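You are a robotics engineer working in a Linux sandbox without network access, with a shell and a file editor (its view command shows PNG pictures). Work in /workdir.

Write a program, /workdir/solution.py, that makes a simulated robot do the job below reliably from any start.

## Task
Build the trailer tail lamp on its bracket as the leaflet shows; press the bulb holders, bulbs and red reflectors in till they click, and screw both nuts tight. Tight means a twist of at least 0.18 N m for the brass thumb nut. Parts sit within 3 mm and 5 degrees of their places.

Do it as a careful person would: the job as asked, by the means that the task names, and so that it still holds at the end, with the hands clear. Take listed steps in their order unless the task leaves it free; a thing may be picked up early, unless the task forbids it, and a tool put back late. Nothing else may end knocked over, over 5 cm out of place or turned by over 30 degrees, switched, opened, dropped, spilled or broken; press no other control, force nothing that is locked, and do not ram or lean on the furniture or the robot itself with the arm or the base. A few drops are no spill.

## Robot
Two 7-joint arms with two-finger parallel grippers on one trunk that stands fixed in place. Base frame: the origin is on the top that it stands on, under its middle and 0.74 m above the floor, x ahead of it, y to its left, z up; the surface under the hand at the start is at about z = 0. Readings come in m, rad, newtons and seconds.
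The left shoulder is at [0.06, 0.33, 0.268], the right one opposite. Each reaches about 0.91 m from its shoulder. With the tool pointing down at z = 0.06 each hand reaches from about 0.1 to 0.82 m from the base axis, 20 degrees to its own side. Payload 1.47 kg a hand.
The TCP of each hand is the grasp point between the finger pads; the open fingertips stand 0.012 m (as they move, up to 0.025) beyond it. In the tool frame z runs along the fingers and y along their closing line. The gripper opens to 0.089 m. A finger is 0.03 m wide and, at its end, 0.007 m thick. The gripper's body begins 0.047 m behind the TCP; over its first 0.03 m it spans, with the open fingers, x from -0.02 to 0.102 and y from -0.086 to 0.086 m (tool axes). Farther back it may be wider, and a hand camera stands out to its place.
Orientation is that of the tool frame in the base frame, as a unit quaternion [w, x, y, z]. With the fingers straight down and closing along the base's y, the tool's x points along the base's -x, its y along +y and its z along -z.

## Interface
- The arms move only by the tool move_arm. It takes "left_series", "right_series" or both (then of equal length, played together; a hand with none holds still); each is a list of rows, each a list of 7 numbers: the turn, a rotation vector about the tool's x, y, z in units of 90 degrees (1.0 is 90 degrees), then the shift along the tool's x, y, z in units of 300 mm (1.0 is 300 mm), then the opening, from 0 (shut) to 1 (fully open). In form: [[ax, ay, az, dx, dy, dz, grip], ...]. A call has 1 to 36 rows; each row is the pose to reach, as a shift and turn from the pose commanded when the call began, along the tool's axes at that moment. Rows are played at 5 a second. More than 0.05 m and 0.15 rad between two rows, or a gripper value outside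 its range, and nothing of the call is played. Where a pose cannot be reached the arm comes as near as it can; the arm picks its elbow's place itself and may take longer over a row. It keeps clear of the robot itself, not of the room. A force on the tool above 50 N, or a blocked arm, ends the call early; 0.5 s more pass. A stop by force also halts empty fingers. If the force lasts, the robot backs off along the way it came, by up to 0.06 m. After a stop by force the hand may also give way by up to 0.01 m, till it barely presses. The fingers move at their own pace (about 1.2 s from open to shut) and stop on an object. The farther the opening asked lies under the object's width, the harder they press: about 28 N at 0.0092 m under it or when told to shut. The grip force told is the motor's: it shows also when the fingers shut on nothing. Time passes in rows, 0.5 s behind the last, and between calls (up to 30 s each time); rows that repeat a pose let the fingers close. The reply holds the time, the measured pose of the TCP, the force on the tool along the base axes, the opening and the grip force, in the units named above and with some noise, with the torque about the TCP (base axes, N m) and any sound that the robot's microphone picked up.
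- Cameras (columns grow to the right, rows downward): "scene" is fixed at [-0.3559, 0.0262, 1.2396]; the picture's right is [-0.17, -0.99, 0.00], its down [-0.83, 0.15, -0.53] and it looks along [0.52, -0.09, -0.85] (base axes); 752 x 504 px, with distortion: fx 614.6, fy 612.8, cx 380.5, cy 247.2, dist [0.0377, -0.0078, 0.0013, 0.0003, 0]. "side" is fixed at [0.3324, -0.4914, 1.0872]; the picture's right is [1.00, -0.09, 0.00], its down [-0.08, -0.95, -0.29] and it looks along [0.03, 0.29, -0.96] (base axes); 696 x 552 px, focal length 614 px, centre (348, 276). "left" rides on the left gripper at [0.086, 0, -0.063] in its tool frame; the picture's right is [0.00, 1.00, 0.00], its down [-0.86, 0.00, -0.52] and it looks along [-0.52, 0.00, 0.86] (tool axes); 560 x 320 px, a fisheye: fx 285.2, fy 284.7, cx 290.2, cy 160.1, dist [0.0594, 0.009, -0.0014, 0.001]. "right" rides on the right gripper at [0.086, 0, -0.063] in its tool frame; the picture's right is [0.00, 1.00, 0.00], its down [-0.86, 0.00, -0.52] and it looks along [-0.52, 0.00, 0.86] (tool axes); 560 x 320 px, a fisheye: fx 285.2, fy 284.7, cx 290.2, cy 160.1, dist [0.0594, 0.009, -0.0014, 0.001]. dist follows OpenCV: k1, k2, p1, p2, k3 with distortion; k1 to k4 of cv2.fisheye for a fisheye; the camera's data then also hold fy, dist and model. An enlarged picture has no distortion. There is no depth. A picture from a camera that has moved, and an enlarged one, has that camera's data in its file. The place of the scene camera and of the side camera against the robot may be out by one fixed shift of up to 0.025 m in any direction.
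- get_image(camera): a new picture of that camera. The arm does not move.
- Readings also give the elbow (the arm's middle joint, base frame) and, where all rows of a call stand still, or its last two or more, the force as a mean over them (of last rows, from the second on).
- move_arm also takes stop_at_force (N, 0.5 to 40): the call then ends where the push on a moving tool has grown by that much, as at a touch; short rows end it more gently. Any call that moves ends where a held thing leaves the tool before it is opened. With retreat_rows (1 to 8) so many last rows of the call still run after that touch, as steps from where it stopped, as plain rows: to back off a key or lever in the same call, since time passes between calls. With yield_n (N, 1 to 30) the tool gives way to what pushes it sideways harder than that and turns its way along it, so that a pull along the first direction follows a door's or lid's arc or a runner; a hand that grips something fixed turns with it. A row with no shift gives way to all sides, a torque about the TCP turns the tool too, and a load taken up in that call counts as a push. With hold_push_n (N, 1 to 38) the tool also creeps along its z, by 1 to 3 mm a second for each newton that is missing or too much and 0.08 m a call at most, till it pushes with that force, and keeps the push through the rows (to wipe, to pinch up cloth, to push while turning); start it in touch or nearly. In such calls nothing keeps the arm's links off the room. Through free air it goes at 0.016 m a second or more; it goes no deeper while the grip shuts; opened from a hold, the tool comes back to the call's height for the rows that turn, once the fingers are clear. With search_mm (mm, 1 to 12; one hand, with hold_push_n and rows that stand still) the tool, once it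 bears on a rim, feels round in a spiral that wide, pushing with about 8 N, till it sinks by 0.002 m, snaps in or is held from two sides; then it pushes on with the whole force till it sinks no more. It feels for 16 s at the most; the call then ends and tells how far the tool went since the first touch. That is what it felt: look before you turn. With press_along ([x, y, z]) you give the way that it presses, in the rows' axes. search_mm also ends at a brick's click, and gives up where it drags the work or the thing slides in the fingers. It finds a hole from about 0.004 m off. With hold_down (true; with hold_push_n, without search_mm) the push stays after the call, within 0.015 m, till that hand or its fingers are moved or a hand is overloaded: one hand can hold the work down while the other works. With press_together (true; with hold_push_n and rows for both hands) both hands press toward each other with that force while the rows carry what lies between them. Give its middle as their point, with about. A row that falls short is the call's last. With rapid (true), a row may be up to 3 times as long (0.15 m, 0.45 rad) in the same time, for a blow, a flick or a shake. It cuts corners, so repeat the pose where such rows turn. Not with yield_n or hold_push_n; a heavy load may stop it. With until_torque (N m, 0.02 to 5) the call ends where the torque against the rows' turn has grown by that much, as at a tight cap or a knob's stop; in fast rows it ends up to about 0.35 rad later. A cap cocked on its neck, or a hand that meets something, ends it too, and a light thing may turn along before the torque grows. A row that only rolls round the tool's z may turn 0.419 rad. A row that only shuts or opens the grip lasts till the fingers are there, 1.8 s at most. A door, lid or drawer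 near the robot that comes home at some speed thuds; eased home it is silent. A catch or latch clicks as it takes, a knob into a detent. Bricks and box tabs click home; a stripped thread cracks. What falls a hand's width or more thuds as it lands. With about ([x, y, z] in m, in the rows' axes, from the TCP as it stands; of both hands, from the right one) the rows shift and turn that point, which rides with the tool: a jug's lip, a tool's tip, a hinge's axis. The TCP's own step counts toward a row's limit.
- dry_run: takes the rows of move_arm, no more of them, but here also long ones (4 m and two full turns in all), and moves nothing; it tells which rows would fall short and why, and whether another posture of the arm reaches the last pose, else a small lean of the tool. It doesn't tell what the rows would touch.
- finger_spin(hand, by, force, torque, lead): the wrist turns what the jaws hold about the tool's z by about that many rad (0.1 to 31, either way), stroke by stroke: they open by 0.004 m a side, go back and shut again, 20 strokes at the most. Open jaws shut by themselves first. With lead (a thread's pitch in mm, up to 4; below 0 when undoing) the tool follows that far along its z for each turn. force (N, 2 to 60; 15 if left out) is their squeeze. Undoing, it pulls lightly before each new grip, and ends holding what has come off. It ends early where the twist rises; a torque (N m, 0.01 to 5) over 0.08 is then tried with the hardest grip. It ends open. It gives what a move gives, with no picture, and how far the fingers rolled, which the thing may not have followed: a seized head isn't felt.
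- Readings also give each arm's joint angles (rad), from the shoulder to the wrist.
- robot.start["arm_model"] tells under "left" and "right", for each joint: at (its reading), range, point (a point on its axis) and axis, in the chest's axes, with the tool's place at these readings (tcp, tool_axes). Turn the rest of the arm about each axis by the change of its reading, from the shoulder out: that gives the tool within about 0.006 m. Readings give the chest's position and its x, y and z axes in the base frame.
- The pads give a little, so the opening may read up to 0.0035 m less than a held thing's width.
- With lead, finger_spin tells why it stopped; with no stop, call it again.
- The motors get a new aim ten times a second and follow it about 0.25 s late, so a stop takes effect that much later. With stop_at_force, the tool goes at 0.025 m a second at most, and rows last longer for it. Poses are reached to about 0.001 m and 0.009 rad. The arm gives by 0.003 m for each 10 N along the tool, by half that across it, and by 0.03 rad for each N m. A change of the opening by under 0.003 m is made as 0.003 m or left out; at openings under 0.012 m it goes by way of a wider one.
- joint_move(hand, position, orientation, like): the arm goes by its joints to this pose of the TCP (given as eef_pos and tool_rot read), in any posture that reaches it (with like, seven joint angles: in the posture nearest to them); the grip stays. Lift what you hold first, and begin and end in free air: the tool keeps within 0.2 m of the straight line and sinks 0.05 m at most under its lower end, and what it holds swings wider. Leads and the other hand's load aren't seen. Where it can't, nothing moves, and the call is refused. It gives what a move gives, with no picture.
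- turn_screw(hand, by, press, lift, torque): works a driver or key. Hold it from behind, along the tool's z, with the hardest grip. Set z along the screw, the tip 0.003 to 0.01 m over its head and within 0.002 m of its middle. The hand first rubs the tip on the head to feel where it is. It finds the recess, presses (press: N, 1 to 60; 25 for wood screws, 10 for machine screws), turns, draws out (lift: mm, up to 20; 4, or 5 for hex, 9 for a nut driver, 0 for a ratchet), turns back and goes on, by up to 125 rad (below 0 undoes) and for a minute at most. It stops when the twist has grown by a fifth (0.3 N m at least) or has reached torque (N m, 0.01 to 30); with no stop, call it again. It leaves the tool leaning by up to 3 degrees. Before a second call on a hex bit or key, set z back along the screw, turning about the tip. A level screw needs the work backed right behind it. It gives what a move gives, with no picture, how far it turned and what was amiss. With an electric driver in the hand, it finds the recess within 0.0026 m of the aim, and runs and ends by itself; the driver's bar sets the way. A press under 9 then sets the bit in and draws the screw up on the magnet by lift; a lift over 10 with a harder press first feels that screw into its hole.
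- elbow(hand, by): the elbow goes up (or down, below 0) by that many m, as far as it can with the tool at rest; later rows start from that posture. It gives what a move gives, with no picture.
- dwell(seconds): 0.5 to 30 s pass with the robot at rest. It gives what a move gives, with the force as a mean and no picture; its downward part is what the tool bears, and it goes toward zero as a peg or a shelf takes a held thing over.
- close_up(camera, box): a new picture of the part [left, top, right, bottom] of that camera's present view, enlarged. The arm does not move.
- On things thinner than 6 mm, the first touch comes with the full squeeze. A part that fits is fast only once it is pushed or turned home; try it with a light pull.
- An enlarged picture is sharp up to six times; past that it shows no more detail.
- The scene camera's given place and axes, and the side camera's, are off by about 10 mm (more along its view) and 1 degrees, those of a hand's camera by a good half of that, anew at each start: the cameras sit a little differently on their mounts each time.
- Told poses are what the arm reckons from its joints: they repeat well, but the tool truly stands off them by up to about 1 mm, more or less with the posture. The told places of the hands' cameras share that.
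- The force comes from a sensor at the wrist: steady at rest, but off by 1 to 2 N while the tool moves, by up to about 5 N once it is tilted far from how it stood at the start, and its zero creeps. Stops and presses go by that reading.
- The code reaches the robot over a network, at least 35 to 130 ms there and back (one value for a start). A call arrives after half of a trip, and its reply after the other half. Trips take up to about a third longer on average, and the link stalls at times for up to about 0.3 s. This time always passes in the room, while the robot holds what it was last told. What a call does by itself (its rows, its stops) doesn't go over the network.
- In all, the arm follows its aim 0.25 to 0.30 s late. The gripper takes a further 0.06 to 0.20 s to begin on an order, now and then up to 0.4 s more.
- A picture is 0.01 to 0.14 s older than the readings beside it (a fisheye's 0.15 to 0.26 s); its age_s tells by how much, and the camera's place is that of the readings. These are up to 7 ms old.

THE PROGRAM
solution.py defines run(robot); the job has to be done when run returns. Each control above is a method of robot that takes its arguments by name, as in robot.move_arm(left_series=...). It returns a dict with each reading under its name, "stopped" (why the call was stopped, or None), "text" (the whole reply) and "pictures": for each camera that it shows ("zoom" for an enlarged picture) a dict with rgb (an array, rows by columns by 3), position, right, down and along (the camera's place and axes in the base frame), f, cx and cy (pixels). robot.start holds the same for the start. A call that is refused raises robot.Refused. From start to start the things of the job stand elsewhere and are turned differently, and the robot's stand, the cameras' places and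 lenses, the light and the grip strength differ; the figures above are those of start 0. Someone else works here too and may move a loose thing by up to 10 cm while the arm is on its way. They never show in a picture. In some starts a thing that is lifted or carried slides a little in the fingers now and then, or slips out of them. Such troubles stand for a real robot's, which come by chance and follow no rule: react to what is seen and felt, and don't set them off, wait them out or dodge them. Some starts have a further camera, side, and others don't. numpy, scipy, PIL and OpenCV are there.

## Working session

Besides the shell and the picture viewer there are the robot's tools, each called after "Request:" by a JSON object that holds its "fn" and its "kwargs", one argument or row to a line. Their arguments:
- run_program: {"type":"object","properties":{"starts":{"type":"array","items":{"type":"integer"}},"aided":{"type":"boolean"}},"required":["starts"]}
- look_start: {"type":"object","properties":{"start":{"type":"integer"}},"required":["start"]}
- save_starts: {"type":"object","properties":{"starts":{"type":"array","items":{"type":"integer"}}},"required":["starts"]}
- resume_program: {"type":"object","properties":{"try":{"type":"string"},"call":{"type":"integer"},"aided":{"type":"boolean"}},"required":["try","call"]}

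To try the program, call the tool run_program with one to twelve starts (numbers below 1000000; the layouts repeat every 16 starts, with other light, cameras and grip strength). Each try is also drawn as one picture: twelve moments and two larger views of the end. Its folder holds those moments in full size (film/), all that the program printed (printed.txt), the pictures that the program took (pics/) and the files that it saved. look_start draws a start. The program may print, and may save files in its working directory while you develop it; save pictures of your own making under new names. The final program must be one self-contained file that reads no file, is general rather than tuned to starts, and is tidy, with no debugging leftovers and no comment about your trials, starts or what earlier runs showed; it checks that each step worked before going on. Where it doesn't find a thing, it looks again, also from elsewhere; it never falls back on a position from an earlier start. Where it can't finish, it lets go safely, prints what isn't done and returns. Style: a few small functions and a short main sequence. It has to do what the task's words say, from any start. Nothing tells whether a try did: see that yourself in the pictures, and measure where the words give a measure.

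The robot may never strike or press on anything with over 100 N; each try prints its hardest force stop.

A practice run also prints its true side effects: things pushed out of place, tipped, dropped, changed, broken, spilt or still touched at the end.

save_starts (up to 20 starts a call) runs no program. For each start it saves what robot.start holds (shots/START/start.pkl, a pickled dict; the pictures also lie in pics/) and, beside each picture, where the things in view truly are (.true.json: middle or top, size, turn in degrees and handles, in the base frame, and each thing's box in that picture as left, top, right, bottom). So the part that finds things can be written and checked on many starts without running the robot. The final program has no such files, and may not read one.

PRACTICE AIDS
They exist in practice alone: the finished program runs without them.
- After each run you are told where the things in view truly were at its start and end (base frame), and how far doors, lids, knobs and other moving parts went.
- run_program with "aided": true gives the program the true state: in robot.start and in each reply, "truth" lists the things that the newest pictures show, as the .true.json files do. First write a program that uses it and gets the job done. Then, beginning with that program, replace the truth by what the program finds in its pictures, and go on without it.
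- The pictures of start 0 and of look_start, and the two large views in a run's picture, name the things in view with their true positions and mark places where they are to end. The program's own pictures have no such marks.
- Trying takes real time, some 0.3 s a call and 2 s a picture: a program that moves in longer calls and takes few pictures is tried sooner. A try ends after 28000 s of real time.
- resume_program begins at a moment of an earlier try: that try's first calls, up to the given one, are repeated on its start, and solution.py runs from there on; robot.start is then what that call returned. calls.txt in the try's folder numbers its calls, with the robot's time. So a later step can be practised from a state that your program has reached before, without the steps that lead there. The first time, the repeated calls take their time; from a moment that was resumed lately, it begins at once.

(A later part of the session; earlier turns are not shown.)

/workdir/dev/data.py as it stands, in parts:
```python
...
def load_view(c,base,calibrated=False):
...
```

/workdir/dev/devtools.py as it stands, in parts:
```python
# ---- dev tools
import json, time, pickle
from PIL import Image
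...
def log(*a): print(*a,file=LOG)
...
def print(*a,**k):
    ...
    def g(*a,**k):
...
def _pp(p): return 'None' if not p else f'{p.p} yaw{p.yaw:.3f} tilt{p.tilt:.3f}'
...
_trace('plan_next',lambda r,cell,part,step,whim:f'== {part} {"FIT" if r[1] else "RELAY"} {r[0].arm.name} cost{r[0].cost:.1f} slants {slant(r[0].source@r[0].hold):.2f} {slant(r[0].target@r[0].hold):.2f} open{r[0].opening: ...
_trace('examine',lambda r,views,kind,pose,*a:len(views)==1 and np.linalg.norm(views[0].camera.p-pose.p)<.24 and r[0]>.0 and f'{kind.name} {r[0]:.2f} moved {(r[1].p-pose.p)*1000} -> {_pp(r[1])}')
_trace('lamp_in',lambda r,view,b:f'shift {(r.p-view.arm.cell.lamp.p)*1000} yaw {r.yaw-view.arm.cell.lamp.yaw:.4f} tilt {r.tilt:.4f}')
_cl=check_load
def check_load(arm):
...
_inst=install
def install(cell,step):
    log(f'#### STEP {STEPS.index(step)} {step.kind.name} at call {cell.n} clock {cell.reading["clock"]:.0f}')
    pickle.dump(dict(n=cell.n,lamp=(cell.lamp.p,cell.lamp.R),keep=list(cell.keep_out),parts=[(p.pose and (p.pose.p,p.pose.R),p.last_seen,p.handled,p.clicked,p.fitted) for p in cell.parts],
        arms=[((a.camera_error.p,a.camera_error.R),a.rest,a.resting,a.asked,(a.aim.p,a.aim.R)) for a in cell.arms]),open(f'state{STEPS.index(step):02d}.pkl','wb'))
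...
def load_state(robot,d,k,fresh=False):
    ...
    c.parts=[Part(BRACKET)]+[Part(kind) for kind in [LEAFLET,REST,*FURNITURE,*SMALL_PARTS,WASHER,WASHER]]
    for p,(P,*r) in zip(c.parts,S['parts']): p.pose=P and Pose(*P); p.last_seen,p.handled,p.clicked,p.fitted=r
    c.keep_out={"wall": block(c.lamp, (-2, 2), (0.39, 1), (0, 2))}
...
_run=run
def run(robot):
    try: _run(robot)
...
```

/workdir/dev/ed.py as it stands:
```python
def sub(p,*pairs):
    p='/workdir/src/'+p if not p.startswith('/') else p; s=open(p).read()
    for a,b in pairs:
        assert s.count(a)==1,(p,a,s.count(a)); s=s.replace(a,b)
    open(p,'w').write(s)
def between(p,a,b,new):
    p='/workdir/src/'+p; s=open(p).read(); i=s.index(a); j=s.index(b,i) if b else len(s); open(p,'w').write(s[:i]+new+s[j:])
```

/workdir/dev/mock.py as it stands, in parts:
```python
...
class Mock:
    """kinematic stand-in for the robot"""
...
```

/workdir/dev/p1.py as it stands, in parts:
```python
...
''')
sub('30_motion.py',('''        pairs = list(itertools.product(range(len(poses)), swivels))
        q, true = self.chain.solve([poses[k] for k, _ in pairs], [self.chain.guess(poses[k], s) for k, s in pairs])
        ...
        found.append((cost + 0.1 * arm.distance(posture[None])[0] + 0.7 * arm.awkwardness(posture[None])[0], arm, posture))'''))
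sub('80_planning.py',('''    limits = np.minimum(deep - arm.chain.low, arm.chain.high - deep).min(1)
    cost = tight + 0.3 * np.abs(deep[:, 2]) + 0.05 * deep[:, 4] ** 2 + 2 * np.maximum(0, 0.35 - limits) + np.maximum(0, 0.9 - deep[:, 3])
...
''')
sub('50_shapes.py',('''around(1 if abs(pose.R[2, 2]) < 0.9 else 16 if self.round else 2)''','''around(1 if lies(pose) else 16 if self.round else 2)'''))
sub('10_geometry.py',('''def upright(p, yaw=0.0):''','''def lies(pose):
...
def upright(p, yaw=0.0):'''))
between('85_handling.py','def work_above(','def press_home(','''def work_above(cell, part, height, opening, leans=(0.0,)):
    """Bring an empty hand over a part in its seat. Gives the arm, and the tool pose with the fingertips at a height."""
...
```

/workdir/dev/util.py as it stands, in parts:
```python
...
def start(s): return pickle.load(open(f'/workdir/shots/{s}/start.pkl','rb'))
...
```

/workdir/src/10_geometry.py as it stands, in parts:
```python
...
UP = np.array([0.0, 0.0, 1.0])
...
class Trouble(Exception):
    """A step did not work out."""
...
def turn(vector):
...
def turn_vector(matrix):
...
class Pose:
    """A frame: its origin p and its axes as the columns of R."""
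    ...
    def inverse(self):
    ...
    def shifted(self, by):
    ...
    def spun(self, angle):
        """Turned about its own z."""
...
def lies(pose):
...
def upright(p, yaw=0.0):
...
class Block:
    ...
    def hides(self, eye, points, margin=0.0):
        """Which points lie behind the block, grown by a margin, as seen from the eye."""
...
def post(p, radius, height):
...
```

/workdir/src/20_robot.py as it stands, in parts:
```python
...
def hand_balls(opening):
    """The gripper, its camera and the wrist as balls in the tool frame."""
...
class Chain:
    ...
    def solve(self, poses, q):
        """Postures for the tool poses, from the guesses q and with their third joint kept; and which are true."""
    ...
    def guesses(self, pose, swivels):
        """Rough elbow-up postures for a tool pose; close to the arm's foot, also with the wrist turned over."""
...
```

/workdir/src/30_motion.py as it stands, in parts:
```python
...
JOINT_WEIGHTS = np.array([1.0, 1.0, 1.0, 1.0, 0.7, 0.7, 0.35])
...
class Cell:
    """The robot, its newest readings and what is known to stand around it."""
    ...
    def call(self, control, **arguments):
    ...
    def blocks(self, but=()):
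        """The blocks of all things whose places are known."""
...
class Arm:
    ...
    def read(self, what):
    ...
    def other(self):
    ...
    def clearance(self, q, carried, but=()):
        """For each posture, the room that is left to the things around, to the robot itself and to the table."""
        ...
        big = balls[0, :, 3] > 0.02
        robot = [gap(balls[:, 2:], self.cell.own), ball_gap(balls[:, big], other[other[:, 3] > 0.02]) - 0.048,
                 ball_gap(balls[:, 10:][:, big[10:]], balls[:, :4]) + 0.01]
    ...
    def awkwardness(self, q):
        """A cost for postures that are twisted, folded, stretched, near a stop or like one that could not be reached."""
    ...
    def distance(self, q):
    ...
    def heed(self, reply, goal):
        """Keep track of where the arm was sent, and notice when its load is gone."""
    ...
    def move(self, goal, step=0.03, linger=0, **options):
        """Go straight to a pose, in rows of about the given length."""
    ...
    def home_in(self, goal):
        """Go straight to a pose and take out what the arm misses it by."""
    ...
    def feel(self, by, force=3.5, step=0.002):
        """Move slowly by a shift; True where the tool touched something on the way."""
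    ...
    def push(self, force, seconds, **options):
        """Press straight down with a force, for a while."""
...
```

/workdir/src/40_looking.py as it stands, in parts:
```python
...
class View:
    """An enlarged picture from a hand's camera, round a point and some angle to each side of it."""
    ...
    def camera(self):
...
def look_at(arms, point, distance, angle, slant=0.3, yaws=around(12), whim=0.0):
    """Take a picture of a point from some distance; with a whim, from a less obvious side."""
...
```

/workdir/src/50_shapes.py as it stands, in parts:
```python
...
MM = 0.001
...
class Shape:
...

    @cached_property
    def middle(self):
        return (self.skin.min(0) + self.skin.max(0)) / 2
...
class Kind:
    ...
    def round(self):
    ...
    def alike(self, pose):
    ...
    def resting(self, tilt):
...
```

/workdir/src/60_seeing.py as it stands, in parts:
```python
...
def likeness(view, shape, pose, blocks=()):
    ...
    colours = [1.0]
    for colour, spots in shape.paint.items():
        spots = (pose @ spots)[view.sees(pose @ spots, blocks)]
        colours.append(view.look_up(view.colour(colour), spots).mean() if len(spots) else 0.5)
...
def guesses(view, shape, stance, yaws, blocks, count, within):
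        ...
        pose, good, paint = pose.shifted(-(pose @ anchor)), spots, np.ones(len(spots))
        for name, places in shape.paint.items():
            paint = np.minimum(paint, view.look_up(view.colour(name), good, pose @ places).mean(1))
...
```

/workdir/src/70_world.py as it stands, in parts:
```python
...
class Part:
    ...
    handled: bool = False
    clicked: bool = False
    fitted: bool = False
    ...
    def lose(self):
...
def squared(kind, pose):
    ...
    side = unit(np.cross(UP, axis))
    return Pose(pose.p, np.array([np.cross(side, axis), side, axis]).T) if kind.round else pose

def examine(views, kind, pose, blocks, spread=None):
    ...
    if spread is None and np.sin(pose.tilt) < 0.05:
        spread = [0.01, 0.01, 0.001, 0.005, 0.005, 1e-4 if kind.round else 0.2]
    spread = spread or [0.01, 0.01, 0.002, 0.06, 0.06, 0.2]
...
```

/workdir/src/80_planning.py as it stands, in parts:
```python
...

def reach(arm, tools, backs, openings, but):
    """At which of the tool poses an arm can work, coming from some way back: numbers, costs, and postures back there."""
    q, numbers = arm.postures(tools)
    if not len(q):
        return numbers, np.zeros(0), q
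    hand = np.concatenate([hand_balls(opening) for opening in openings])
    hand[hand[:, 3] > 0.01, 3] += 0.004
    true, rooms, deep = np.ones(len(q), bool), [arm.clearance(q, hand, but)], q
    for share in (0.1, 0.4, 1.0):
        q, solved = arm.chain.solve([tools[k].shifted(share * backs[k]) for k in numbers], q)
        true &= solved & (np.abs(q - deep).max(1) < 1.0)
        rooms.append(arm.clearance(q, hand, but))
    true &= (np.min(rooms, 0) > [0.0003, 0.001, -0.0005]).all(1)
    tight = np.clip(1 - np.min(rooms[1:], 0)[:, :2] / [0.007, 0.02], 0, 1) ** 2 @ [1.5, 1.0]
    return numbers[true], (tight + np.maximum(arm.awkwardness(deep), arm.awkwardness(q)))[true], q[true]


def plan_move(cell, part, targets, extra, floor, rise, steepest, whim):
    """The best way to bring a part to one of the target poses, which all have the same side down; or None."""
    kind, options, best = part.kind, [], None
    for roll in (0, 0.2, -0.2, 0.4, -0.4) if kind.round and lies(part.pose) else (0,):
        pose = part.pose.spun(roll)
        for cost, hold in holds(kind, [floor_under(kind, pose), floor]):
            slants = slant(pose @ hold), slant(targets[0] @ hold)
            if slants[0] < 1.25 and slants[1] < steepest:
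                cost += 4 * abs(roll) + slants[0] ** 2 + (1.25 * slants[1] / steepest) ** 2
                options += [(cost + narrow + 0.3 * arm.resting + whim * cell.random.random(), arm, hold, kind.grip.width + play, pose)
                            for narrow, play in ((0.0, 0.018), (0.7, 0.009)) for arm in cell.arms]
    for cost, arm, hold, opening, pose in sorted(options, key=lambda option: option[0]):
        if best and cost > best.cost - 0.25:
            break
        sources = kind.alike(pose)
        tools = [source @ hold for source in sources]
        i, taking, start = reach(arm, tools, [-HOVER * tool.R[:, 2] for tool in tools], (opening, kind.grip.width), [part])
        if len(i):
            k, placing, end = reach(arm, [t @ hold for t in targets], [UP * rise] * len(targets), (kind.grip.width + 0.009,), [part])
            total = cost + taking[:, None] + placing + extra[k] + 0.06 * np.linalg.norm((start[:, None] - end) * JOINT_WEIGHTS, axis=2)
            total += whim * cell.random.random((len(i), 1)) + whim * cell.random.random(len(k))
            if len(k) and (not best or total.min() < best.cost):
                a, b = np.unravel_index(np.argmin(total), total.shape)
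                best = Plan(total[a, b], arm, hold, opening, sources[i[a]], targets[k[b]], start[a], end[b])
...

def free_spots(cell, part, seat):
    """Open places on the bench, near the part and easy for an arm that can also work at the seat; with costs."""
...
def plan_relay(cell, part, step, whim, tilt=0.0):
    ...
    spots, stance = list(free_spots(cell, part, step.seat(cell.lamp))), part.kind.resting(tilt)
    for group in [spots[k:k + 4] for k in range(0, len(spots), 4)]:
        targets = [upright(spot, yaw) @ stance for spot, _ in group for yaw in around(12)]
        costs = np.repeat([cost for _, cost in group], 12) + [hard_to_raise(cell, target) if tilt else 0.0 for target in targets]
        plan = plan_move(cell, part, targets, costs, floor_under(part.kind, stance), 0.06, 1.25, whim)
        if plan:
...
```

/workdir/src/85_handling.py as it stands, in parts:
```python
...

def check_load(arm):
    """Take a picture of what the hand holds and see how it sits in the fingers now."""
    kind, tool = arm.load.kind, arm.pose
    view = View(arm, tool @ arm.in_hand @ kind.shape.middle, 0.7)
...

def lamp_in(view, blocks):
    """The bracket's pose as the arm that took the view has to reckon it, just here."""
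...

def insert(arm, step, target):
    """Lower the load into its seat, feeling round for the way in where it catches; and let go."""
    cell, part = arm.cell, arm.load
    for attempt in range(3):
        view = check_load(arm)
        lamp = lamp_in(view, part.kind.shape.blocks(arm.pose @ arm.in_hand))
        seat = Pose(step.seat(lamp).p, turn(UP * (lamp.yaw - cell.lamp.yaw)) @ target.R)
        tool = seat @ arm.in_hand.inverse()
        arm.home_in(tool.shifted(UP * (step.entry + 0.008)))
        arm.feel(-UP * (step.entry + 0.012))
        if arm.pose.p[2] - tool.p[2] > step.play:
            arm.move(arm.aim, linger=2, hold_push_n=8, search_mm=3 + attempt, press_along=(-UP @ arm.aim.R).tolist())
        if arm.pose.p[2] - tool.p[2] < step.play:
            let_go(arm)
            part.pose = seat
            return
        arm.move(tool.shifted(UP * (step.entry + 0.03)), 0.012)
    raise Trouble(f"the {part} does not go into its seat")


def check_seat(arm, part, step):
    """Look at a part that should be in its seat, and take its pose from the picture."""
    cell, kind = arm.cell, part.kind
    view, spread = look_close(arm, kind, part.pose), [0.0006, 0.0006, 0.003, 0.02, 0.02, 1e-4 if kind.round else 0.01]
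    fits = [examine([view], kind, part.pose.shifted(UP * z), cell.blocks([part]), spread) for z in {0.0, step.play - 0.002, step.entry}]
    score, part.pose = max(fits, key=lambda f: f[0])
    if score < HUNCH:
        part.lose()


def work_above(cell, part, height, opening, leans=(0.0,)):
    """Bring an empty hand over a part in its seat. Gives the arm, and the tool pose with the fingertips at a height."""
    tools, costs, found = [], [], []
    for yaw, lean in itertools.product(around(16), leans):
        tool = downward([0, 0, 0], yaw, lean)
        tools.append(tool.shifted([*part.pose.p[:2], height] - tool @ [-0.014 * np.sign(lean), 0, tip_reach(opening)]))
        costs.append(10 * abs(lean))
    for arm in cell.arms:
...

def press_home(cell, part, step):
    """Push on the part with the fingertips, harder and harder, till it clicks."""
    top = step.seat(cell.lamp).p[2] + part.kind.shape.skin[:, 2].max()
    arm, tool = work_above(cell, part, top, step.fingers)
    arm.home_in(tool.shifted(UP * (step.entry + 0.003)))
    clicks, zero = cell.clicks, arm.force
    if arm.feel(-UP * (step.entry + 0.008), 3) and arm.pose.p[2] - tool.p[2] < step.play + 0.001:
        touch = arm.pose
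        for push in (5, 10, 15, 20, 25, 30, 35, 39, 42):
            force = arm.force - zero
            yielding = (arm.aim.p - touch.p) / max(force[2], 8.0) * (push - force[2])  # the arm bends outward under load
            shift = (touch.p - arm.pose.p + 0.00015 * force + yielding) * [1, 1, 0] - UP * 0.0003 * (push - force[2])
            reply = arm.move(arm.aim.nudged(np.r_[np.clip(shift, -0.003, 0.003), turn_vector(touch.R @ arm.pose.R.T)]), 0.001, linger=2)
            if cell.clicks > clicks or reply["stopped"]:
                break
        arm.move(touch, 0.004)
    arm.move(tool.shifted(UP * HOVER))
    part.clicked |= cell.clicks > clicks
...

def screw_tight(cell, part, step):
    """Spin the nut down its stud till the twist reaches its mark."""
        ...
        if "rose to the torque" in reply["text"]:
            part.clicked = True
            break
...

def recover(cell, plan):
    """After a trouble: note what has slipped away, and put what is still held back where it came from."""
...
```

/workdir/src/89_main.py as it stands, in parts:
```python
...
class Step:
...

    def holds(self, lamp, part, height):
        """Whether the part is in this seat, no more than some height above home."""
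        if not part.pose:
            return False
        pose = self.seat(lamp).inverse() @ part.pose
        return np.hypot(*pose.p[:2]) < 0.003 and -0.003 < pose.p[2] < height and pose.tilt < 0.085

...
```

```bash
cd /workdir/dev; cat t24.py t25.py; for s in 2 4 8 15; do echo "--- $s"; grep -E "^(plan_next|check_load|lamp_in|#### )|search_mm" ../runs/017_start$s/log.txt | head -46 | sed -e 's/np.float64//g; s/\([[, ]-\?\)0\./\1./g' | cut -c1-150 | grep -v "^####" | head -34; done | head -90
```

```text
exec(open('data.py').read()); import re
ims=[]
for d in sorted(glob.glob('../runs/017_start*')):
    s=int(d.split('start')[-1]); c=Cell(Mock(s%16,globals())); L=open(d+'/log.txt').read().split('\n')
    for i,l in enumerate(L):
        if l.startswith('plan_next'): plan=l
        if l.startswith('check_load') and 'gasket' not in plan and len(ims)<15:
            v=load_view(c,d+'/'+L[i-1].split()[-1],True); kind=next(k for k in SMALL_PARTS if plan.split('== ')[1].startswith(k.name))
            hp=np.array(plan.split('hold [')[1].split(']')[0].split(),float); 
            mid=v.tool.inverse()@v.point; best=None
            for lean in around(32)[:17]:
                for sp in (0,np.pi):
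                    h=Pose(hp,downward([0,0,0],0,lean).R).spun(sp).inverse(); e=np.linalg.norm(h@kind.shape.middle-mid)+.01*(v.tool@h).tilt
                    if not best or e<best[0]: best=e,h
            h=best[1]; h=h.shifted(mid-h@kind.shape.middle); P=v.tool@h
            Q=fit([v],kind.shape,P,[0.002,0.0003,0.001,0.003,0.02,0.003],np.array([3,2,1.5,1,.6,.4])*MM,axes=v.tool.R)
            ims.append(overlay(v,[(kind.shape,P,(0,255,255)),(kind.shape,Q)],(v.point,.036 if kind is CUP else .026),270,f'{s} {v.name} {((Q.p-P.p)@v.tool.R*1000).round(1)}'))
tile(ims,5,'/tmp/a.png')
exec(open('t20.py').read().split('def job')[0])
c=world([d for d in RUNS if d.endswith('44')][0])
for st in STEPS[:7]:
    part=min([p for p in c.parts if p.kind is st.kind and not p.fitted],key=lambda p:np.linalg.norm(p.middle-st.seat(c.lamp).p)); part.pose,part.fitted=st.seat(c.lamp),True
st=STEPS[7]; part=first(c,st.kind)
for k in range(2):
    print(part.pose.p,part.pose.R[:,2])
    spots=list(free_spots(c,part,st.seat(c.lamp))); print([(s[:2].round(2).tolist(),round(x,2)) for s,x in spots[:8]])
    stance=st.kind.resting(0); print([(round(x,2),round(slant(part.pose@h),2),round(slant(stance@h),2)) for x,h in holds(st.kind,[floor_under(st.kind,part.pose),floor_under(st.kind,stance)])])
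    plan=plan_relay(c,part,st,0); part.pose=plan.target
--- 2
plan_next: == gasket FIT left cost0.0 slants .00 .00 open0.078 from [.5506 .323  .0123] to [.4039 .162  .019 ] hold [.     .     .0178]
check_load: shift [-.8881 -1.785  -.3424] turn [ .0007 -.0025 -.0006] like ((0.830711767693839), (0.7128205128205128))
lamp_in: shift [ .3266 -.3366 -.0611] yaw .0010 tilt .0002
plan_next: == orange holder FIT left cost2.8 slants .39 .39 open0.033 from [ .8409  .2032 -.0024] to [.4477 .2059 .0115] hold [.0012 .     .0448]
plan_next: == orange holder FIT left cost2.9 slants .39 .39 open0.033 from [ .8404  .2051 -.0014] to [.4477 .2059 .0115] hold [.0012 .     .0448]
plan_next: == orange holder FIT left cost0.9 slants .20 .20 open0.042 from [ .8052  .2428 -.0009] to [.4477 .2059 .0115] hold [.0028 .     .0434]
check_load: shift [.3187 .4986 .1355] turn [ .0003 -.0248 -.0001] like ((0.5700452617235096), (0.9347826086956522))
lamp_in: shift [-.2214 -.2454 -.3856] yaw -.0001 tilt .0053
  [177] 331s move_ l {'hold_push_n': 8,'search_mm': 3} p[.4435,.2057,.0488] F[.5,.3,.9] w0.0237 the left tool went since the first touch: [-.0005,.002
plan_next: == orange holder FIT left cost0.1 slants .10 .00 open0.042 from [.447  .2059 .0061] to [.4477 .2059 .0115] hold [.     .     .0409]
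plan_next: == orange holder FIT left cost0.2 slants .13 .00 open0.042 from [.4471 .2051 .0057] to [.4477 .2059 .0115] hold [.     .     .0409]
plan_next: == orange holder FIT left cost0.3 slants .10 .00 open0.042 from [.4469 .2062 .0057] to [.4477 .2059 .0115] hold [.     .     .0409]
plan_next: == red holder FIT left cost0.1 slants .00 .00 open0.042 from [ .5556  .1519 -.0006] to [.4039 .162  .0115] hold [.     .     .0409]
check_load: shift [-.5666 -.2505  1.0889] turn [-.0007 -.016  -.0001] like ((0.4466879261882926), (0.9263157894736842))
lamp_in: shift [ .3343 -.0304 -.4041] yaw -.0009 tilt .0025
plan_next: == white holder FIT left cost0.2 slants .00 .00 open0.042 from [ .695   .3957 -.0018] to [.3601 .1181 .0115] hold [.     .     .0409]
check_load: shift [-.9917 -1.8102  .3986] turn [-.004  -.0202 -.0001] like ((0.342880824169943), (0.8526315789473684))
lamp_in: shift [ .1577  .14   -.5049] yaw -.0016 tilt .0030
  [258] 451s move_ l {'hold_push_n': 8,'search_mm': 3} p[.3589,.1181,.0485] F[.0,2.9,.8] w0.0239 the left tool went since the first touch: [.0002,.0,-
plan_next: == cup FIT left cost0.0 slants .00 .00 open0.069 from [ .4232  .0087 -.0004] to [.4477 .2059 .021 ] hold [.     .     .0325]
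check_load: shift [ 3.2051 -.0157 -2.3815] turn [-.0022  .0297  .    ] like ((0.6775016947414431), (0.8660714285714286))
lamp_in: shift [-.0668 -.1372 -.543 ] yaw .0003 tilt .0030
  [295] 505s move_ l {'hold_push_n': 8,'search_mm': 3} p[.4471,.2068,.0493] F[.4,.9,.8] w0.0507 the left tool went since the first touch: [.0009,.0016
plan_next: == cup FIT right cost1.3 slants .39 .39 open0.069 from [ .1972  .295  -.0002] to [.4039 .162  .021 ] hold [.0021 .     .0366]
check_load: shift [-.5137  .2767 -.8114] turn [ .0027  .0004 -.0012] like ((0.5194218402107599), (1.0))
lamp_in: shift [-.0384  .5011  .382 ] yaw .0001 tilt .0025
plan_next: == cup FIT right cost0.3 slants .00 .00 open0.069 from [.0271 .1039 .0005] to [.3601 .1181 .021 ] hold [.     .     .0325]
check_load: shift [ .7431  .3935 -.1169] turn [ .0019  .0007 -.0001] like ((0.6424676193157481), (0.8947368421052632))
lamp_in: shift [-.5144  .7825  .284 ] yaw .0006 tilt .0043
plan_next: == orange bulb RELAY left cost2.5 slants .81 .79 open0.037 from [.5689 .5471 .0096] to [ .4106  .4943 -.0007] hold [-.0216  .      .0385]
check_load: shift [-1.493   .5829  .6256] turn [-.0002 -.0199  .0002] like ((0.4917004948461234), (0.8315789473684211))
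plan_next: == orange bulb FIT left cost0.2 slants .00 .00 open0.037 from [ .4106  .4943 -.0007] to [.4477 .2059 .0255] hold [.     .     .0515]
plan_next: == orange bulb FIT left cost0.4 slants .00 .00 open0.037 from [ .4104  .495  -.0011] to [.4477 .2059 .0255] hold [.     .     .0515]
plan_next: == orange bulb FIT left cost0.5 slants .00 .00 open0.037 from [ .4101  .4953 -.0012] to [.4477 .2059 .0255] hold [.     .     .0515]
--- 4
plan_next: == gasket FIT left cost0.0 slants .00 .00 open0.078 from [.3616 .427  .0111] to [.3694 .199  .019 ] hold [.     .     .0178]
check_load: shift [.229  .8978 .0106] turn [.0007 .0039 .0021] like ((0.9235718045981933), (0.7150259067357513))
lamp_in: shift [ .5114 -.0093 -.0716] yaw -.0009 tilt .0003
  [92] 170s move_ l {'hold_push_n': 8,'search_mm': 3} p[.3708,.201,.0344] F[-.1,.0,1.0] w0.0601 the left tool went since the first touch: [-.0005,.001
plan_next: == orange holder FIT right cost0.9 slants .20 .20 open0.042 from [ .238   .3242 -.0009] to [.3695 .261  .0115] hold [.0028 .     .0434]
check_load: shift [-.1504  .5187  .2519] turn [ .001  -.012   .0001] like ((0.6188874124379021), (0.8936170212765957))
lamp_in: shift [-.2171  .4004  .4551] yaw -.0001 tilt .0020
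  [113] 210s move_ r {'hold_push_n': 8,'search_mm': 3} p[.3679,.264,.0524] F[-.7,.1,.4] w0.0241 the right tool went since the first touch: [.0004,.000
plan_next: == orange holder FIT right cost0.1 slants .09 .00 open0.042 from [.3691 .262  .0083] to [.3695 .261  .0115] hold [.     .     .0409]
plan_next: == orange holder FIT right cost0.1 slants .09 .00 open0.042 from [.3692 .261  .0085] to [.3695 .261  .0115] hold [.     .     .0409]
plan_next: == orange holder FIT right cost0.1 slants .13 .00 open0.042 from [.369  .2619 .0076] to [.3695 .261  .0115] hold [.     .     .0409]
plan_next: == orange holder FIT right cost0.1 slants .12 .00 open0.042 from [.3688 .2618 .0077] to [.3695 .261  .0115] hold [.     .     .0409]
plan_next: == orange holder FIT right cost0.1 slants .12 .00 open0.042 from [.3687 .2624 .0069] to [.3695 .261  .0115] hold [.     .     .0409]
plan_next: == orange holder FIT right cost0.1 slants .09 .00 open0.042 from [.3692 .2612 .0085] to [.3695 .261  .0115] hold [.     .     .0409]
plan_next: == orange holder FIT right cost0.1 slants .12 .00 open0.042 from [.369  .2615 .0078] to [.3695 .261  .0115] hold [.     .     .0409]
plan_next: == orange holder FIT right cost0.1 slants .11 .00 open0.042 from [.3691 .2613 .0082] to [.3695 .261  .0115] hold [.     .     .0409]
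plan_next: == orange holder FIT right cost0.1 slants .12 .00 open0.042 from [.3686 .2624 .0071] to [.3695 .261  .0115] hold [.     .     .0409]
plan_next: == orange holder FIT right cost0.1 slants .10 .00 open0.042 from [.3686 .2619 .0074] to [.3695 .261  .0115] hold [.     .     .0409]
plan_next: == orange holder FIT right cost0.1 slants .12 .00 open0.042 from [.3688 .2622 .0073] to [.3695 .261  .0115] hold [.     .     .0409]
plan_next: == orange holder FIT right cost0.1 slants .09 .00 open0.042 from [.3693 .2611 .0081] to [.3695 .261  .0115] hold [.     .     .0409]
plan_next: == orange holder FIT right cost0.1 slants .09 .00 open0.042 from [.3696 .2611 .0085] to [.3695 .261  .0115] hold [.     .     .0409]
plan_next: == orange holder FIT right cost0.1 slants .09 .00 open0.042 from [.3694 .2613 .0083] to [.3695 .261  .0115] hold [.     .     .0409]
--- 8
plan_next: == gasket FIT right cost0.1 slants .00 .00 open0.078 from [.3709 .175  .0121] to [ .371  -.0498  .019 ] hold [.     .     .0178]
check_load: shift [-.58    .0895  .5264] turn [ .0008  .0013 -.0033] like ((0.8227861453546715), (0.7222222222222222))
lamp_in: shift [-.0329 -.0079  .0076] yaw .0003 tilt .0001
plan_next: == orange holder FIT right cost1.2 slants .39 .39 open0.042 from [ .1927  .2691 -.0008] to [.3709 .0122 .0115] hold [.0012 .     .0448]
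check_load: shift [-1.5558  .4452  1.3408] turn [ .0011  .0108 -.0005] like ((0.514525421907684), (0.8795180722891566))
lamp_in: shift [-.2402 -.6505 -.1213] yaw .0016 tilt .0007
  [107] 208s move_ r {'hold_push_n': 8,'search_mm': 3} p[.3697,.0121,.0525] F[-4.4,-2.3,6.4] w0.0228 the right tool went since the first touch: [-.003
plan_next: == red holder FIT right cost0.6 slants .20 .20 open0.042 from [ .2953  .3719 -.0009] to [ .371  -.0498  .0115] hold [.0028 .     .0434]
check_load: shift [-1.3116  .0793 -.2814] turn [ .0007 -.0136  .0002] like ((0.2918875253921549), (0.8723404255319149))
lamp_in: shift [-.236   .5552  .5143] yaw -.0001 tilt .0013
  [145] 269s move_ r {'hold_push_n': 8,'search_mm': 3} p[.3672,-.0502,.0525] F[-.5,.1,.4] w0.024 the right tool went since the first touch: [-.0001,-.
plan_next: == white holder FIT left cost0.4 slants .00 .00 open0.042 from [ .6922  .3398 -.0007] to [ .371  -.1118  .0115] hold [.     .     .0409]
plan_next: == white holder FIT left cost0.4 slants .00 .00 open0.042 from [ .6917  .3395 -.0005] to [ .371  -.1118  .0115] hold [.     .     .0409]
plan_next: == white holder FIT left cost2.5 slants .39 .39 open0.033 from [ .6997  .4253 -.0003] to [ .371  -.1118  .0115] hold [.0012 .     .0448]
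plan_next: == white holder FIT left cost2.8 slants .39 .39 open0.033 from [ .6998  .4257 -.0005] to [ .371  -.1118  .0115] hold [.0012 .     .0448]
check_load: shift [-1.1815 -.4797 -1.0054] turn [-.0001 -.0129 -.0001] like ((0.17014324608703946), (0.9295774647887324))
lamp_in: shift [-.4291 -.0566  .1443] yaw .0001 tilt .0020
plan_next: == white holder RELAY right cost2.5 slants .66 .98 open0.042 from [ .3577 -.1831  .0245] to [.2009 .0102 .    ] hold [-.0193  .      .0295]
plan_next raised Trouble: no arm can take the white holder from where it lies
plan_next raised Trouble: no arm can take the white holder from where it lies
plan_next raised Trouble: no arm can take the white holder from where it lies
plan_next raised Trouble: no arm can take the white holder from where it lies
plan_next raised Trouble: no arm can take the white holder from where it lies
plan_next raised Trouble: no arm can take the white holder from where it lies
plan_next raised Trouble: no arm can take the white holder from where it lies
plan_next raised Trouble: no arm can take the white holder from where it lies
plan_next raised Trouble: no arm can take the white holder from where it lies
plan_next raised Trouble: no arm can take the white holder from where it lies
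--- 15
plan_next: == gasket FIT left cost0.3 slants .00 .00 open0.078 from [.5623 .3231 .0124] to [.4033 .1633 .019 ] hold [.     .     .0178]
check_load: shift [-.156  -.3519 -.1242] turn [ .0002  .0097 -.0008] like ((0.8525240549875908), (0.7424242424242424))
```

```bash
cd /workdir/dev; cat > p2.py <<'EOF'
from ed import *
sub('30_motion.py',("other[other[:, 3] > 0.02]) - 0.048","other[other[:, 3] > 0.02]) - 0.036"))
between('80_planning.py','def reach(','def free_spots(','''def reach(arm, tools, backs, openings, but):
    """At which of the tool poses an arm can work, coming from some way back: numbers, costs, and postures back there."""
    hand = np.concatenate([hand_balls(opening) for opening in openings])
    hand[hand[:, 3] > 0.01, 3] += 0.004
    q, numbers = arm.postures(tools)
    deep, least = q, np.ones((len(q), 3))
    for share in (0.0, 0.1, 0.4, 1.0):
        if not len(q):
            break
        q, true = arm.chain.solve([tools[k].shifted(share * backs[k]) for k in numbers], q)
        room = arm.clearance(q, hand, but)
        true &= (room > [0.0003, 0.001, -0.0005]).all(1) & (np.abs(q - deep).max(1) < 1.0)
        q, deep, numbers, least = q[true], deep[true], numbers[true], np.minimum(least, room if share else 1.0)[true]
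    tight = np.clip(1 - least[:, :2] / [0.007, 0.02], 0, 1) ** 2 @ [1.5, 1.0]
    return numbers, tight + np.maximum(arm.awkwardness(deep), arm.awkwardness(q)), q


@dataclass
class Taking:
    """One way for an arm to take a part from where it is."""
    cost: float
    arm: Arm
    part: Part
    pose: Pose
    hold: Pose
    opening: float

    @cached_property
    def approaches(self):
        """The poses of the part that the arm can take it in, with costs and the postures to come from."""
        sources = self.part.kind.alike(self.pose)
        tools = [source @ self.hold for source in sources]
        openings = self.opening, self.part.kind.grip.width
        numbers, costs, postures = reach(self.arm, tools, [-HOVER * tool.R[:, 2] for tool in tools], openings, [self.part])
        return [sources[k] for k in numbers], costs, postures


def takings(cell, part, stance, floor, steepest, whim):
    """The ways to take a part so that it can be put down in a stance, the best first."""
    kind, found = part.kind, []
    for roll in (0, 0.2, -0.2, 0.4, -0.4) if kind.round and lies(part.pose) else (0,):
        pose = part.pose.spun(roll)
        for cost, hold in holds(kind, [floor_under(kind, pose), floor]):
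            slants = slant(pose @ hold), slant(stance @ hold)
            if slants[0] < 1.25 and slants[1] < steepest:
                cost += 4 * abs(roll) + slants[0] ** 2 + (1.25 * slants[1] / steepest) ** 2
                found += [Taking(cost + narrow + 0.3 * arm.resting + whim * cell.random.random(), arm, part, pose, hold, kind.grip.width + play)
                          for narrow, play in ((0.0, 0.018), (0.7, 0.009)) for arm in cell.arms]
    return sorted(found, key=lambda taking: taking.cost)


def plan_move(ways, targets, extra, rise, whim):
    """The best way to bring a part to one of the target poses, or None."""
    best = None
    for way in ways:
        if best and way.cost > best.cost - 0.25:
            break
        (sources, taking, start), arm, random = way.approaches, way.arm, way.arm.cell.random
        if sources:
            tools, opening = [target @ way.hold for target in targets], way.part.kind.grip.width + 0.009
            k, placing, end = reach(arm, tools, [UP * rise] * len(tools), (opening,), [way.part])
            total = way.cost + taking[:, None] + placing + extra[k] + 0.06 * np.linalg.norm((start[:, None] - end) * JOINT_WEIGHTS, axis=2)
            total += whim * random.random((len(sources), 1)) + whim * random.random(len(k))
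            if len(k) and (not best or total.min() < best.cost):
                a, b = np.unravel_index(np.argmin(total), total.shape)
                best = Plan(total[a, b], arm, way.hold, way.opening, sources[a], targets[k[b]], start[a], end[b])
    return best


def plan_fitting(cell, part, step, whim):
    """A move straight to the part's seat, or None."""
    targets = part.kind.alike(step.seat(cell.lamp).shifted(UP * step.play))
    ways = takings(cell, part, targets[0], upright([0, 0, -part.kind.grip.lowest]), 0.62, whim)
    return plan_move(ways, targets, np.zeros(len(targets)), step.entry + 0.03 - step.play, whim)


''')
sub('80_planning.py',('''    for group in [spots[k:k + 4] for k in range(0, len(spots), 4)]:''','''    ways = takings(cell, part, stance, floor_under(part.kind, stance), 1.25, whim)
    for group in [spots[k:k + 4] for k in range(0, len(spots), 4)]:'''),
('''plan_move(cell, part, targets, costs, floor_under(part.kind, stance), 0.06, 1.25, whim)''','''plan_move(ways, targets, costs, 0.06, whim)'''))
# seeing
sub('50_shapes.py',('''    @cached_property
    def middle(self):''','''    def spots(self, eye):
        """Its spots by colour, less those that a body of its main colour hides from an eye point."""
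        (colour, main), *others = self.paint.items()
        bodies = [solid for solid in self.solids if solid.distance(main).min() < -0.001]
        shown = {name: spots[sum(body.hides(eye, spots) for body in bodies) + np.zeros(len(spots)) == 0] for name, spots in others}
        return {colour: main, **{name: spots for name, spots in shown.items() if len(spots)}}

    @cached_property
    def middle(self):'''))
sub('60_seeing.py',("    for colour, spots in shape.paint.items():\n        spots = (pose @ spots)","    for colour, spots in shape.spots(pose.inverse() @ view.camera.p).items():\n        spots = (pose @ spots)"),
("        for name, places in shape.paint.items():","        for name, places in shape.spots(pose.inverse() @ UP).items():"))
sub('70_world.py',("np.array([np.cross(side, axis), side, axis]).T) if kind.round else pose","np.array([np.cross(side, axis), side, axis]).T) if kind.round and lies(pose) else pose"),
("spread = [0.01, 0.01, 0.001, 0.005, 0.005, 1e-4 if kind.round else 0.2]","spread = [0.01, 0.01, 0.0002, 0.005, 0.005, 1e-4 if kind.round else 0.2]"))
EOF
python3 p2.py; cat t7.py; export OMP_NUM_THREADS=1 OPENBLAS_NUM_THREADS=1; timeout 550 python3 t20.py t1 38
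```

```text
exec(open('data.py').read()); import time,sys
from multiprocessing import Pool
def truths(k,T): return [np.array(t['centre']) for t in T if all(w in t['name'] for w in k.split()) and not(k.endswith('bulb') and 'holder' in t['name']) and k!='reflector']
_ex=examine; LOGS=[]
def examine(views,kind,pose,blocks,spread=None):
    r=_ex(views,kind,pose,blocks,spread)
    if sys._getframe(1).f_locals.get('near') is views: LOGS.append((kind,*r))
    return r
def job(d):
    c=load_run(d); t=time.time(); c.parts=[Part(BRACKET,c.lamp)]+[Part(k) for k in [LEAFLET,REST,*FURNITURE,*SMALL_PARTS,WASHER,WASHER]]
    views=c.views; take_stock(c,views); t=time.time()-t; row={}; out=[]
    for p in c.parts:
        k=p.kind; tr=truths(k.name,c.truth)
        if not p.pose: out.append(k.name+':MISSING')
        elif tr and (e:=min(np.linalg.norm(p.middle-x) for x in tr))>.004: out.append(f'{k.name}:{e*1000:.0f}')
        tr=tr or [q.middle for q in c.parts if q.kind is k and q.pose]
        L=[(s,P@k.shape.middle) for kk,s,P in LOGS if kk is k]
        row[k.name]=(min([max([s for s,m in L if np.linalg.norm(m-x)<.008],default=0) for x in tr],default=0),max([s for s,m in L if all(np.linalg.norm(m-x)>.015 for x in tr)],default=0))
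    ims=[]
    for k in BULBS:
        x=truths(k.name,c.truth)[0]; L=sorted([(s,P) for kk,s,P in LOGS if kk is k],key=lambda f:-f[0]); F=[(s,P) for s,P in L if np.linalg.norm(P@k.shape.middle-x)>.03][:1]; T=[(s,P) for s,P in L if np.linalg.norm(P@k.shape.middle-x)<.008][:1] or [(0,upright(x*[1,1,0])@LYING)]
        for tag,(s,P) in [('F',f) for f in F if f[0]>.4]+[('T',f) for f in T if f[0]<.5]:
            V=sorted([v for v in views if v.sees(P@k.shape.skin).mean()>.5],key=lambda v:np.linalg.norm(v.camera.p-P.p))
            if V: ims.append(overlay(V[0],[(k.shape,P)] if s else [],(P@k.shape.middle,.045),200,f'{d[-2:]} {tag} {k.name[:3]} {s:.2f}'))
    row['ims']=ims
    pickle.dump([(p.kind.name,p.pose and (p.pose.p,p.pose.R)) for p in c.parts],open(d+'/stock.pkl','wb'))
    lf=first(c,LEAFLET).pose; out.append(lf and (c.lamp.inverse()@lf.p).round(3))
    return d[-2:],round(t),out,row
if __name__=='__main__':
    cv2.setNumThreads(1); R=[]
    with Pool(2,maxtasksperchild=1) as p:
        for r in p.imap(job,RUNS[:int(sys.argv[1])]): print(*r[:3],flush=True); R.append(r[3])
    tile(sum([r.pop('ims') for r in R],[])[:32],8,'/tmp/a.png')
    for k in [k for k in R[0] if k.split()[-1] in('bulb','cup','leaflet','can')]: print(f'{k:13s}',' '.join(f'{int(r[k][0]*100):2d}/{int(r[k][1]*100):<2d}' for r in R))
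t1 346 gask l0.6/0.2\0.2; hold l0.8/0.2\0.2 Pl0.0; hold l0.5 Pl0.0; hold l0.6/0.2\0.2 Pr0.0f; cup r1.0/0.2\0.2; cup r1.0/0.2\0.2; cup r1.0; bulb r2.1/0.6\1.0 l0.5 Pl0.0; bulb l4.0/0.5\1.2 FAIL(the left arm finds no way) at None [45s]; bulb l2.8/1.0\0.6 FAIL(the left arm finds no way) at [-0.056  0.064  0.009] [24s]; lens r1.3/0.2\0.2; lens r2.0/0.2\0.2; lens r0.8; cove r1.5/0.2\0.2; wash r0.4/0.2\0.2; wash r0.8; nut l0.4 Sl; nut l0.7/0.2\0.2 Srf; refl l2.3/0.2\0.2 Pl0.0; refl FAIL(no arm can take the reflector from where it lies) at [0.491 0.144 0.001] [239s]
38 359 gask l0.6/0.2\0.2; hold l0.1 Pl0.0; hold l0.6 Pl0.0; hold l0.6/0.2\0.2 Pr0.0f; cup l0.3; cup r1.3/0.2\0.2; cup r0.9; bulb r2.4/0.6\1.0 FAIL(the right arm finds no way) at None [39s]; bulb r3.1/0.6\1.0 FAIL(the right arm finds no way) at [ 0.005 -0.14   0.01 ] [18s]; bulb l2.9/0.6\1.0 l0.9/0.2\0.2 Pr0.0f; lens r1.1/0.2\0.2; lens l1.7/0.4\0.4 [21s]; lens r1.5/0.2\0.2; cove r1.9/0.2\0.2; wash r0.4/0.2\0.2; wash r0.8; nut r0.7 Sr; nut r1.2/0.2\0.2 Srf; refl r1.6/0.2\0.2 Pl0.0; refl FAIL(no arm can take the reflector from where it lies) at [0.266 0.158 0.001] [248s]
```

```bash
cd /workdir/dev; cat > p3.py <<'EOF'
from ed import *
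between('85_handling.py','def check_load(','def lamp_in(','''def check_load(arm, doubt=0):
    """Take a picture of what the hand holds and see how far it has slid down; with doubt, also sideways."""
    kind, tool = arm.load.kind, arm.pose
    held, across, found = tool @ arm.in_hand, tool.R[:, 1], []
    view, axes = View(arm, held @ kind.shape.middle, 0.7), np.array([np.cross(across, UP), across, UP]).T
    spread = [0.0001 + 0.0005 * doubt, 0.002, 0.003, 0.002, 0.002 + 0.01 * doubt if kind.round else 0.03, 0.003]
    for drop in (0.0, 0.004, 0.008):
        pose = fit([view], kind.shape, held.shifted(-UP * drop), spread, np.array([3, 2, 1.5, 1, 0.6, 0.4]) * MM, axes=axes)
        found.append((match_edges(view, kind.shape, pose, 0.0005, ())[2].mean() - 10 * np.linalg.norm(pose.p - held.p), pose))
    score, pose = max(found, key=lambda f: f[0])
    if score > HUNCH:
        arm.in_hand = tool.inverse() @ pose
    return view


''')
between('85_handling.py','def insert(','def work_above(','''def insert(arm, step, target):
    """Lower the load into its seat, giving way or feeling round for the way in where it catches; and let go."""
    cell, part = arm.cell, arm.load
    for attempt in range(3):
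        view = check_load(arm, attempt)
        lamp = lamp_in(view, part.kind.shape.blocks(arm.pose @ arm.in_hand))
        seat = Pose(step.seat(lamp).p, turn(UP * (lamp.yaw - cell.lamp.yaw)) @ target.R)
        tool = seat @ arm.in_hand.inverse()
        arm.home_in(tool.shifted(UP * (step.entry + 0.008)))
        arm.feel(-UP * (step.entry + 0.012))
        for way_in in [{"yield_n": 1}] * part.kind.round + [{"search_mm": 3 + attempt}]:
            if arm.pose.p[2] - tool.p[2] > step.play:
                arm.push(7, 3, **way_in)
                arm.push(1.5, 1.5, yield_n=1)
        if arm.pose.p[2] - tool.p[2] < step.play:
            let_go(arm)
            part.pose = seat
            return
        arm.move(tool.shifted(UP * (step.entry + 0.03)), 0.012)
    raise Trouble(f"the {part} does not go into its seat")


def check_seat(arm, part, step):
    """Look at a part that should be in its seat, if need be from other sides too, and take its pose from the picture."""
    cell, kind, seat = arm.cell, part.kind, step.seat(arm.cell.lamp)
    spread = [0.0006, 0.0006, 0.003, 0.02, 0.02, 1e-4 if kind.round else 0.01]
    for attempt in range(4):
        view = look_at(cell.arms, part.middle, 0.2, 0.6, 0.6, whim=2.0) if attempt else look_close(arm, kind, seat)
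        fits = [examine([view], kind, seat.shifted(UP * z), cell.blocks([part]), spread) for z in (0, 0.003, 0.006, step.entry) if view]
        score, pose = max(fits, key=lambda f: f[0], default=(0.0, None))
        if score > HUNCH:
            part.pose = pose
            return
    part.lose()


''')
between('85_handling.py','def press_home(','def screw_tight(','''def press_home(cell, part, step):
    """Push on the part with the fingertips, harder and harder, till it clicks or is felt to be home."""
    top = step.seat(cell.lamp).p[2] + part.kind.shape.skin[:, 2].max()
    arm, tool = work_above(cell, part, top, step.fingers, (0.0, 0.2, -0.2, 0.35, -0.35))
    arm.home_in(tool.shifted(UP * (step.entry + 0.003)))
    clicks = cell.clicks
    if arm.feel(-UP * (step.entry + 0.008), 3) and arm.pose.p[2] - tool.p[2] < step.play + 0.003:
        for force in (12, 22, 30, 38):
            if cell.clicks == clicks:
                arm.push(force, 3, yield_n=1.2)
        arm.push(1.5, 2.5, yield_n=1.2)
        part.fast = cell.clicks > clicks or abs(arm.pose.p[2] - tool.p[2]) < 0.0005
    arm.move(tool.shifted(UP * HOVER), 0.015)
    return arm


''')
sub('85_handling.py',("            part.clicked = True","            part.fast = True"))
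sub('70_world.py',("    clicked: bool = False","    fast: bool = False"))
between('89_main.py','def install(','def run(','''def move_on(cell, part, step, whim):
    """Pick a part up and bring it to its seat, or to a place from where that can be done."""
    plan, fitting = plan_next(cell, part, step, whim)
    try:
        if pick_up(cell, part, plan):
            go(plan.arm, plan.above_target)
            clicks, part.fast = cell.clicks, False
            if fitting:
                insert(plan.arm, step, plan.target)
                part.fast = cell.clicks > clicks
                check_seat(plan.arm, part, step)
            else:
                check_load(plan.arm)
                set_down(plan.arm, plan.target)
    except (Trouble, cell.robot.Refused):
        recover(plan)
        raise


def install(cell, step):
    """Get one part into its seat and fast there, however many moves and second tries that takes."""
    spare = [part for part in cell.parts if part.kind is step.kind and not part.fitted]
    part = min(spare, key=lambda part: np.linalg.norm(part.middle - step.seat(cell.lamp).p) if part.pose else np.inf)
    troubles = finishes = 0
    for _ in range(16):
        look_for(cell, part)
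        try:
            loose = step.finish and not part.fast
            if not step.holds(cell.lamp, part, 0.16 if loose else 0.085) or loose and finishes == 2:
                finishes = 0
                move_on(cell, part, step, 0.3 * troubles)
            elif loose:
                finishes += 1
                check_seat(step.finish(cell, part, step), part, step)
            else:
                part.pose, part.fitted = step.seat(cell.lamp), True
                return
        except (Trouble, cell.robot.Refused) as trouble:
            print(f"{trouble}; trying again")
            troubles += 1
    raise Trouble(f"the {part} could not be fitted")


''')
sub('89_main.py',('''    def holds(self, lamp, part, height):
        """Whether the part is in this seat, no more than some height above home."""
        if not part.pose:
            return False
''','''    def holds(self, lamp, part, tilt):
        """Whether the part is in this seat, and leans by no more than an angle."""
'''),("-0.003 < pose.p[2] < height and pose.tilt < 0.085","-0.003 < pose.p[2] < self.play + 0.001 and pose.tilt < tilt"))
between('85_handling.py','def recover(',None,'''def recover(plan):
    """After a trouble: note what has slipped away, or put what is still held back where it came from."""
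    arm = plan.arm
    try:
        if arm.load:
            arm.heed(arm.cell.call("dwell", seconds=0.5), arm.aim)
            arm.move(arm.aim.shifted(UP * max(0.0, 0.13 - arm.aim.p[2])))
            go(arm, plan.above_source)
            check_load(arm)
            set_down(arm, plan.source)
    except Slipped:
        arm.load.last_seen, arm.load = arm.pose @ arm.in_hand.p, None
        arm.move(arm.aim.shifted(UP * 0.05))


''')
sub('/workdir/dev/devtools.py',("p.handled,p.clicked,p.fitted) for","p.handled,p.fast,p.fitted) for"),("p.handled,p.clicked,p.fitted=r","p.handled,p.fast,p.fitted=r"),
('''def check_load(arm):
    b=arm.in_hand; v=_cl(arm); a=arm.in_hand
    log(f'check_load: shift {(a.p-b.p)*1000} turn {turn_vector(a.R@b.R.T)} like {likeness(v,arm.load.kind.shape,arm.pose@a)}'); return v''',
'''def check_load(arm,doubt=0):
    b=arm.in_hand; v=_cl(arm,doubt); a=arm.in_hand; pickle.dump((str(arm.load),(b.p,b.R),(a.p,a.R)),open(v.name+'.hand','wb'))
    log(f'check_load: {v.name} shift {((a.p-b.p)*1000).round(1)} turn {turn_vector(a.R@b.R.T).round(3)} edges {match_edges(v,arm.load.kind.shape,arm.pose@a,.0005,())[2].mean():.2f}'); return v'''),
("len(views)==1 and np.linalg.norm(views[0].camera.p-pose.p)<.24 and r[0]>.0 and f'{kind.name} {r[0]:.2f} moved {(r[1].p-pose.p)*1000} -> {_pp(r[1])}'","sys._getframe(2).f_code.co_name=='pick_up' and f'{views[0].name} {kind.name} {r[0]:.2f} moved {((r[1].p-pose.p)*1000).round(1)} -> {_pp(r[1])}'"),
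("import json, time, pickle","import json, time, pickle, sys"),
("_cl=check_load",'''_cs=check_seat
def check_seat(arm,part,step):
    global examine
    e=examine; L=[]
    def examine(views,*a): r=e(views,*a); L.append((views[0].name,r[0])); return r
    try: _cs(arm,part,step)
    finally: examine=e
    log('check_seat:',part,{n:[round(float(s),2) for m,s in L if m==n] for n,_ in L},part.pose and ((step.seat(arm.cell.lamp).inverse()@part.pose.p*1000).round(1),round(part.pose.tilt,3)),'fast' if part.fast else '')
_cl=check_load'''))
EOF
python3 p3.py; cat > t26.py <<'EOF'
exec(open('data.py').read())
c=Cell(Mock(2,globals())); k=BULBS[0]
for n,p in (('v0368',[.4106,.4943,0]),('v0371',[.4106,.4943,0]),('v0374',[.4106,.4943,0]),('v0383',[.4106,.4943,0])):
    v=load_view(c,'../runs/017_start2/'+n,True); s,P=examine([v],k,upright(p),[]); print(n,round(s,2),P.p,[ (round(examine([v],k,g,[])[0],2),g.p) for g in guesses(v,k.shape,k.resting(0),(0,),[],4,post([0,0,-1],2,2))][:2])
EOF
export OMP_NUM_THREADS=1 OPENBLAS_NUM_THREADS=1; python3 t26.py; timeout 500 python3 t7.py 6
```

```text
v0368 0.83 [0.4111 0.4941 0.0001] [(np.float64(0.82), array([ 0.4111,  0.4937, -0.0007])), (np.float64(0.33), array([ 0.4191,  0.491 , -0.0007]))]
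v0371 0.69 [0.4121 0.494  0.    ] [(np.float64(0.59), array([ 0.4139,  0.4938, -0.0007])), (np.float64(0.17), array([ 0.5826,  0.6039, -0.0007]))]
v0374 0.82 [0.4113 0.4939 0.0001] [(np.float64(0.81), array([ 0.4121,  0.4945, -0.0007])), (np.float64(0.41), array([ 0.4188,  0.4946, -0.0007]))]
v0383 0.85 [0.4126 0.4937 0.0001] [(np.float64(0.85), array([ 0.413 ,  0.4947, -0.0007]))]
t0 35 ['orange bulb:MISSING', 'nut:MISSING', array([-0.017,  0.186,  0.   ])]
t1 40 ['white bulb:MISSING', 'nut:MISSING', 'washer:MISSING', array([-0.178,  0.482, -0.   ])]
34 50 ['nut:MISSING', array([-0.049,  0.2  ,  0.   ])]
35 51 ['orange bulb:MISSING', 'red bulb:MISSING', 'white bulb:MISSING', array([-0.023,  0.188,  0.001])]
36 48 ['orange bulb:MISSING', array([0.003, 0.201, 0.001])]
37 48 ['orange bulb:MISSING', 'white bulb:MISSING', array([0.049, 0.184, 0.001])]
leaflet       74/56 82/72 70/56 72/46 73/55 70/45
can           74/33 56/18 63/25 62/27 67/27 67/40
orange bulb   47/38 55/24 58/39 47/34 52/21 46/29
red bulb      71/24 66/19 64/35 45/31 66/36 60/20
white bulb    62/38  0/27 58/31 50/38 63/29 54/19
cup           62/35 57/31 58/37 61/36 71/45 64/44
```

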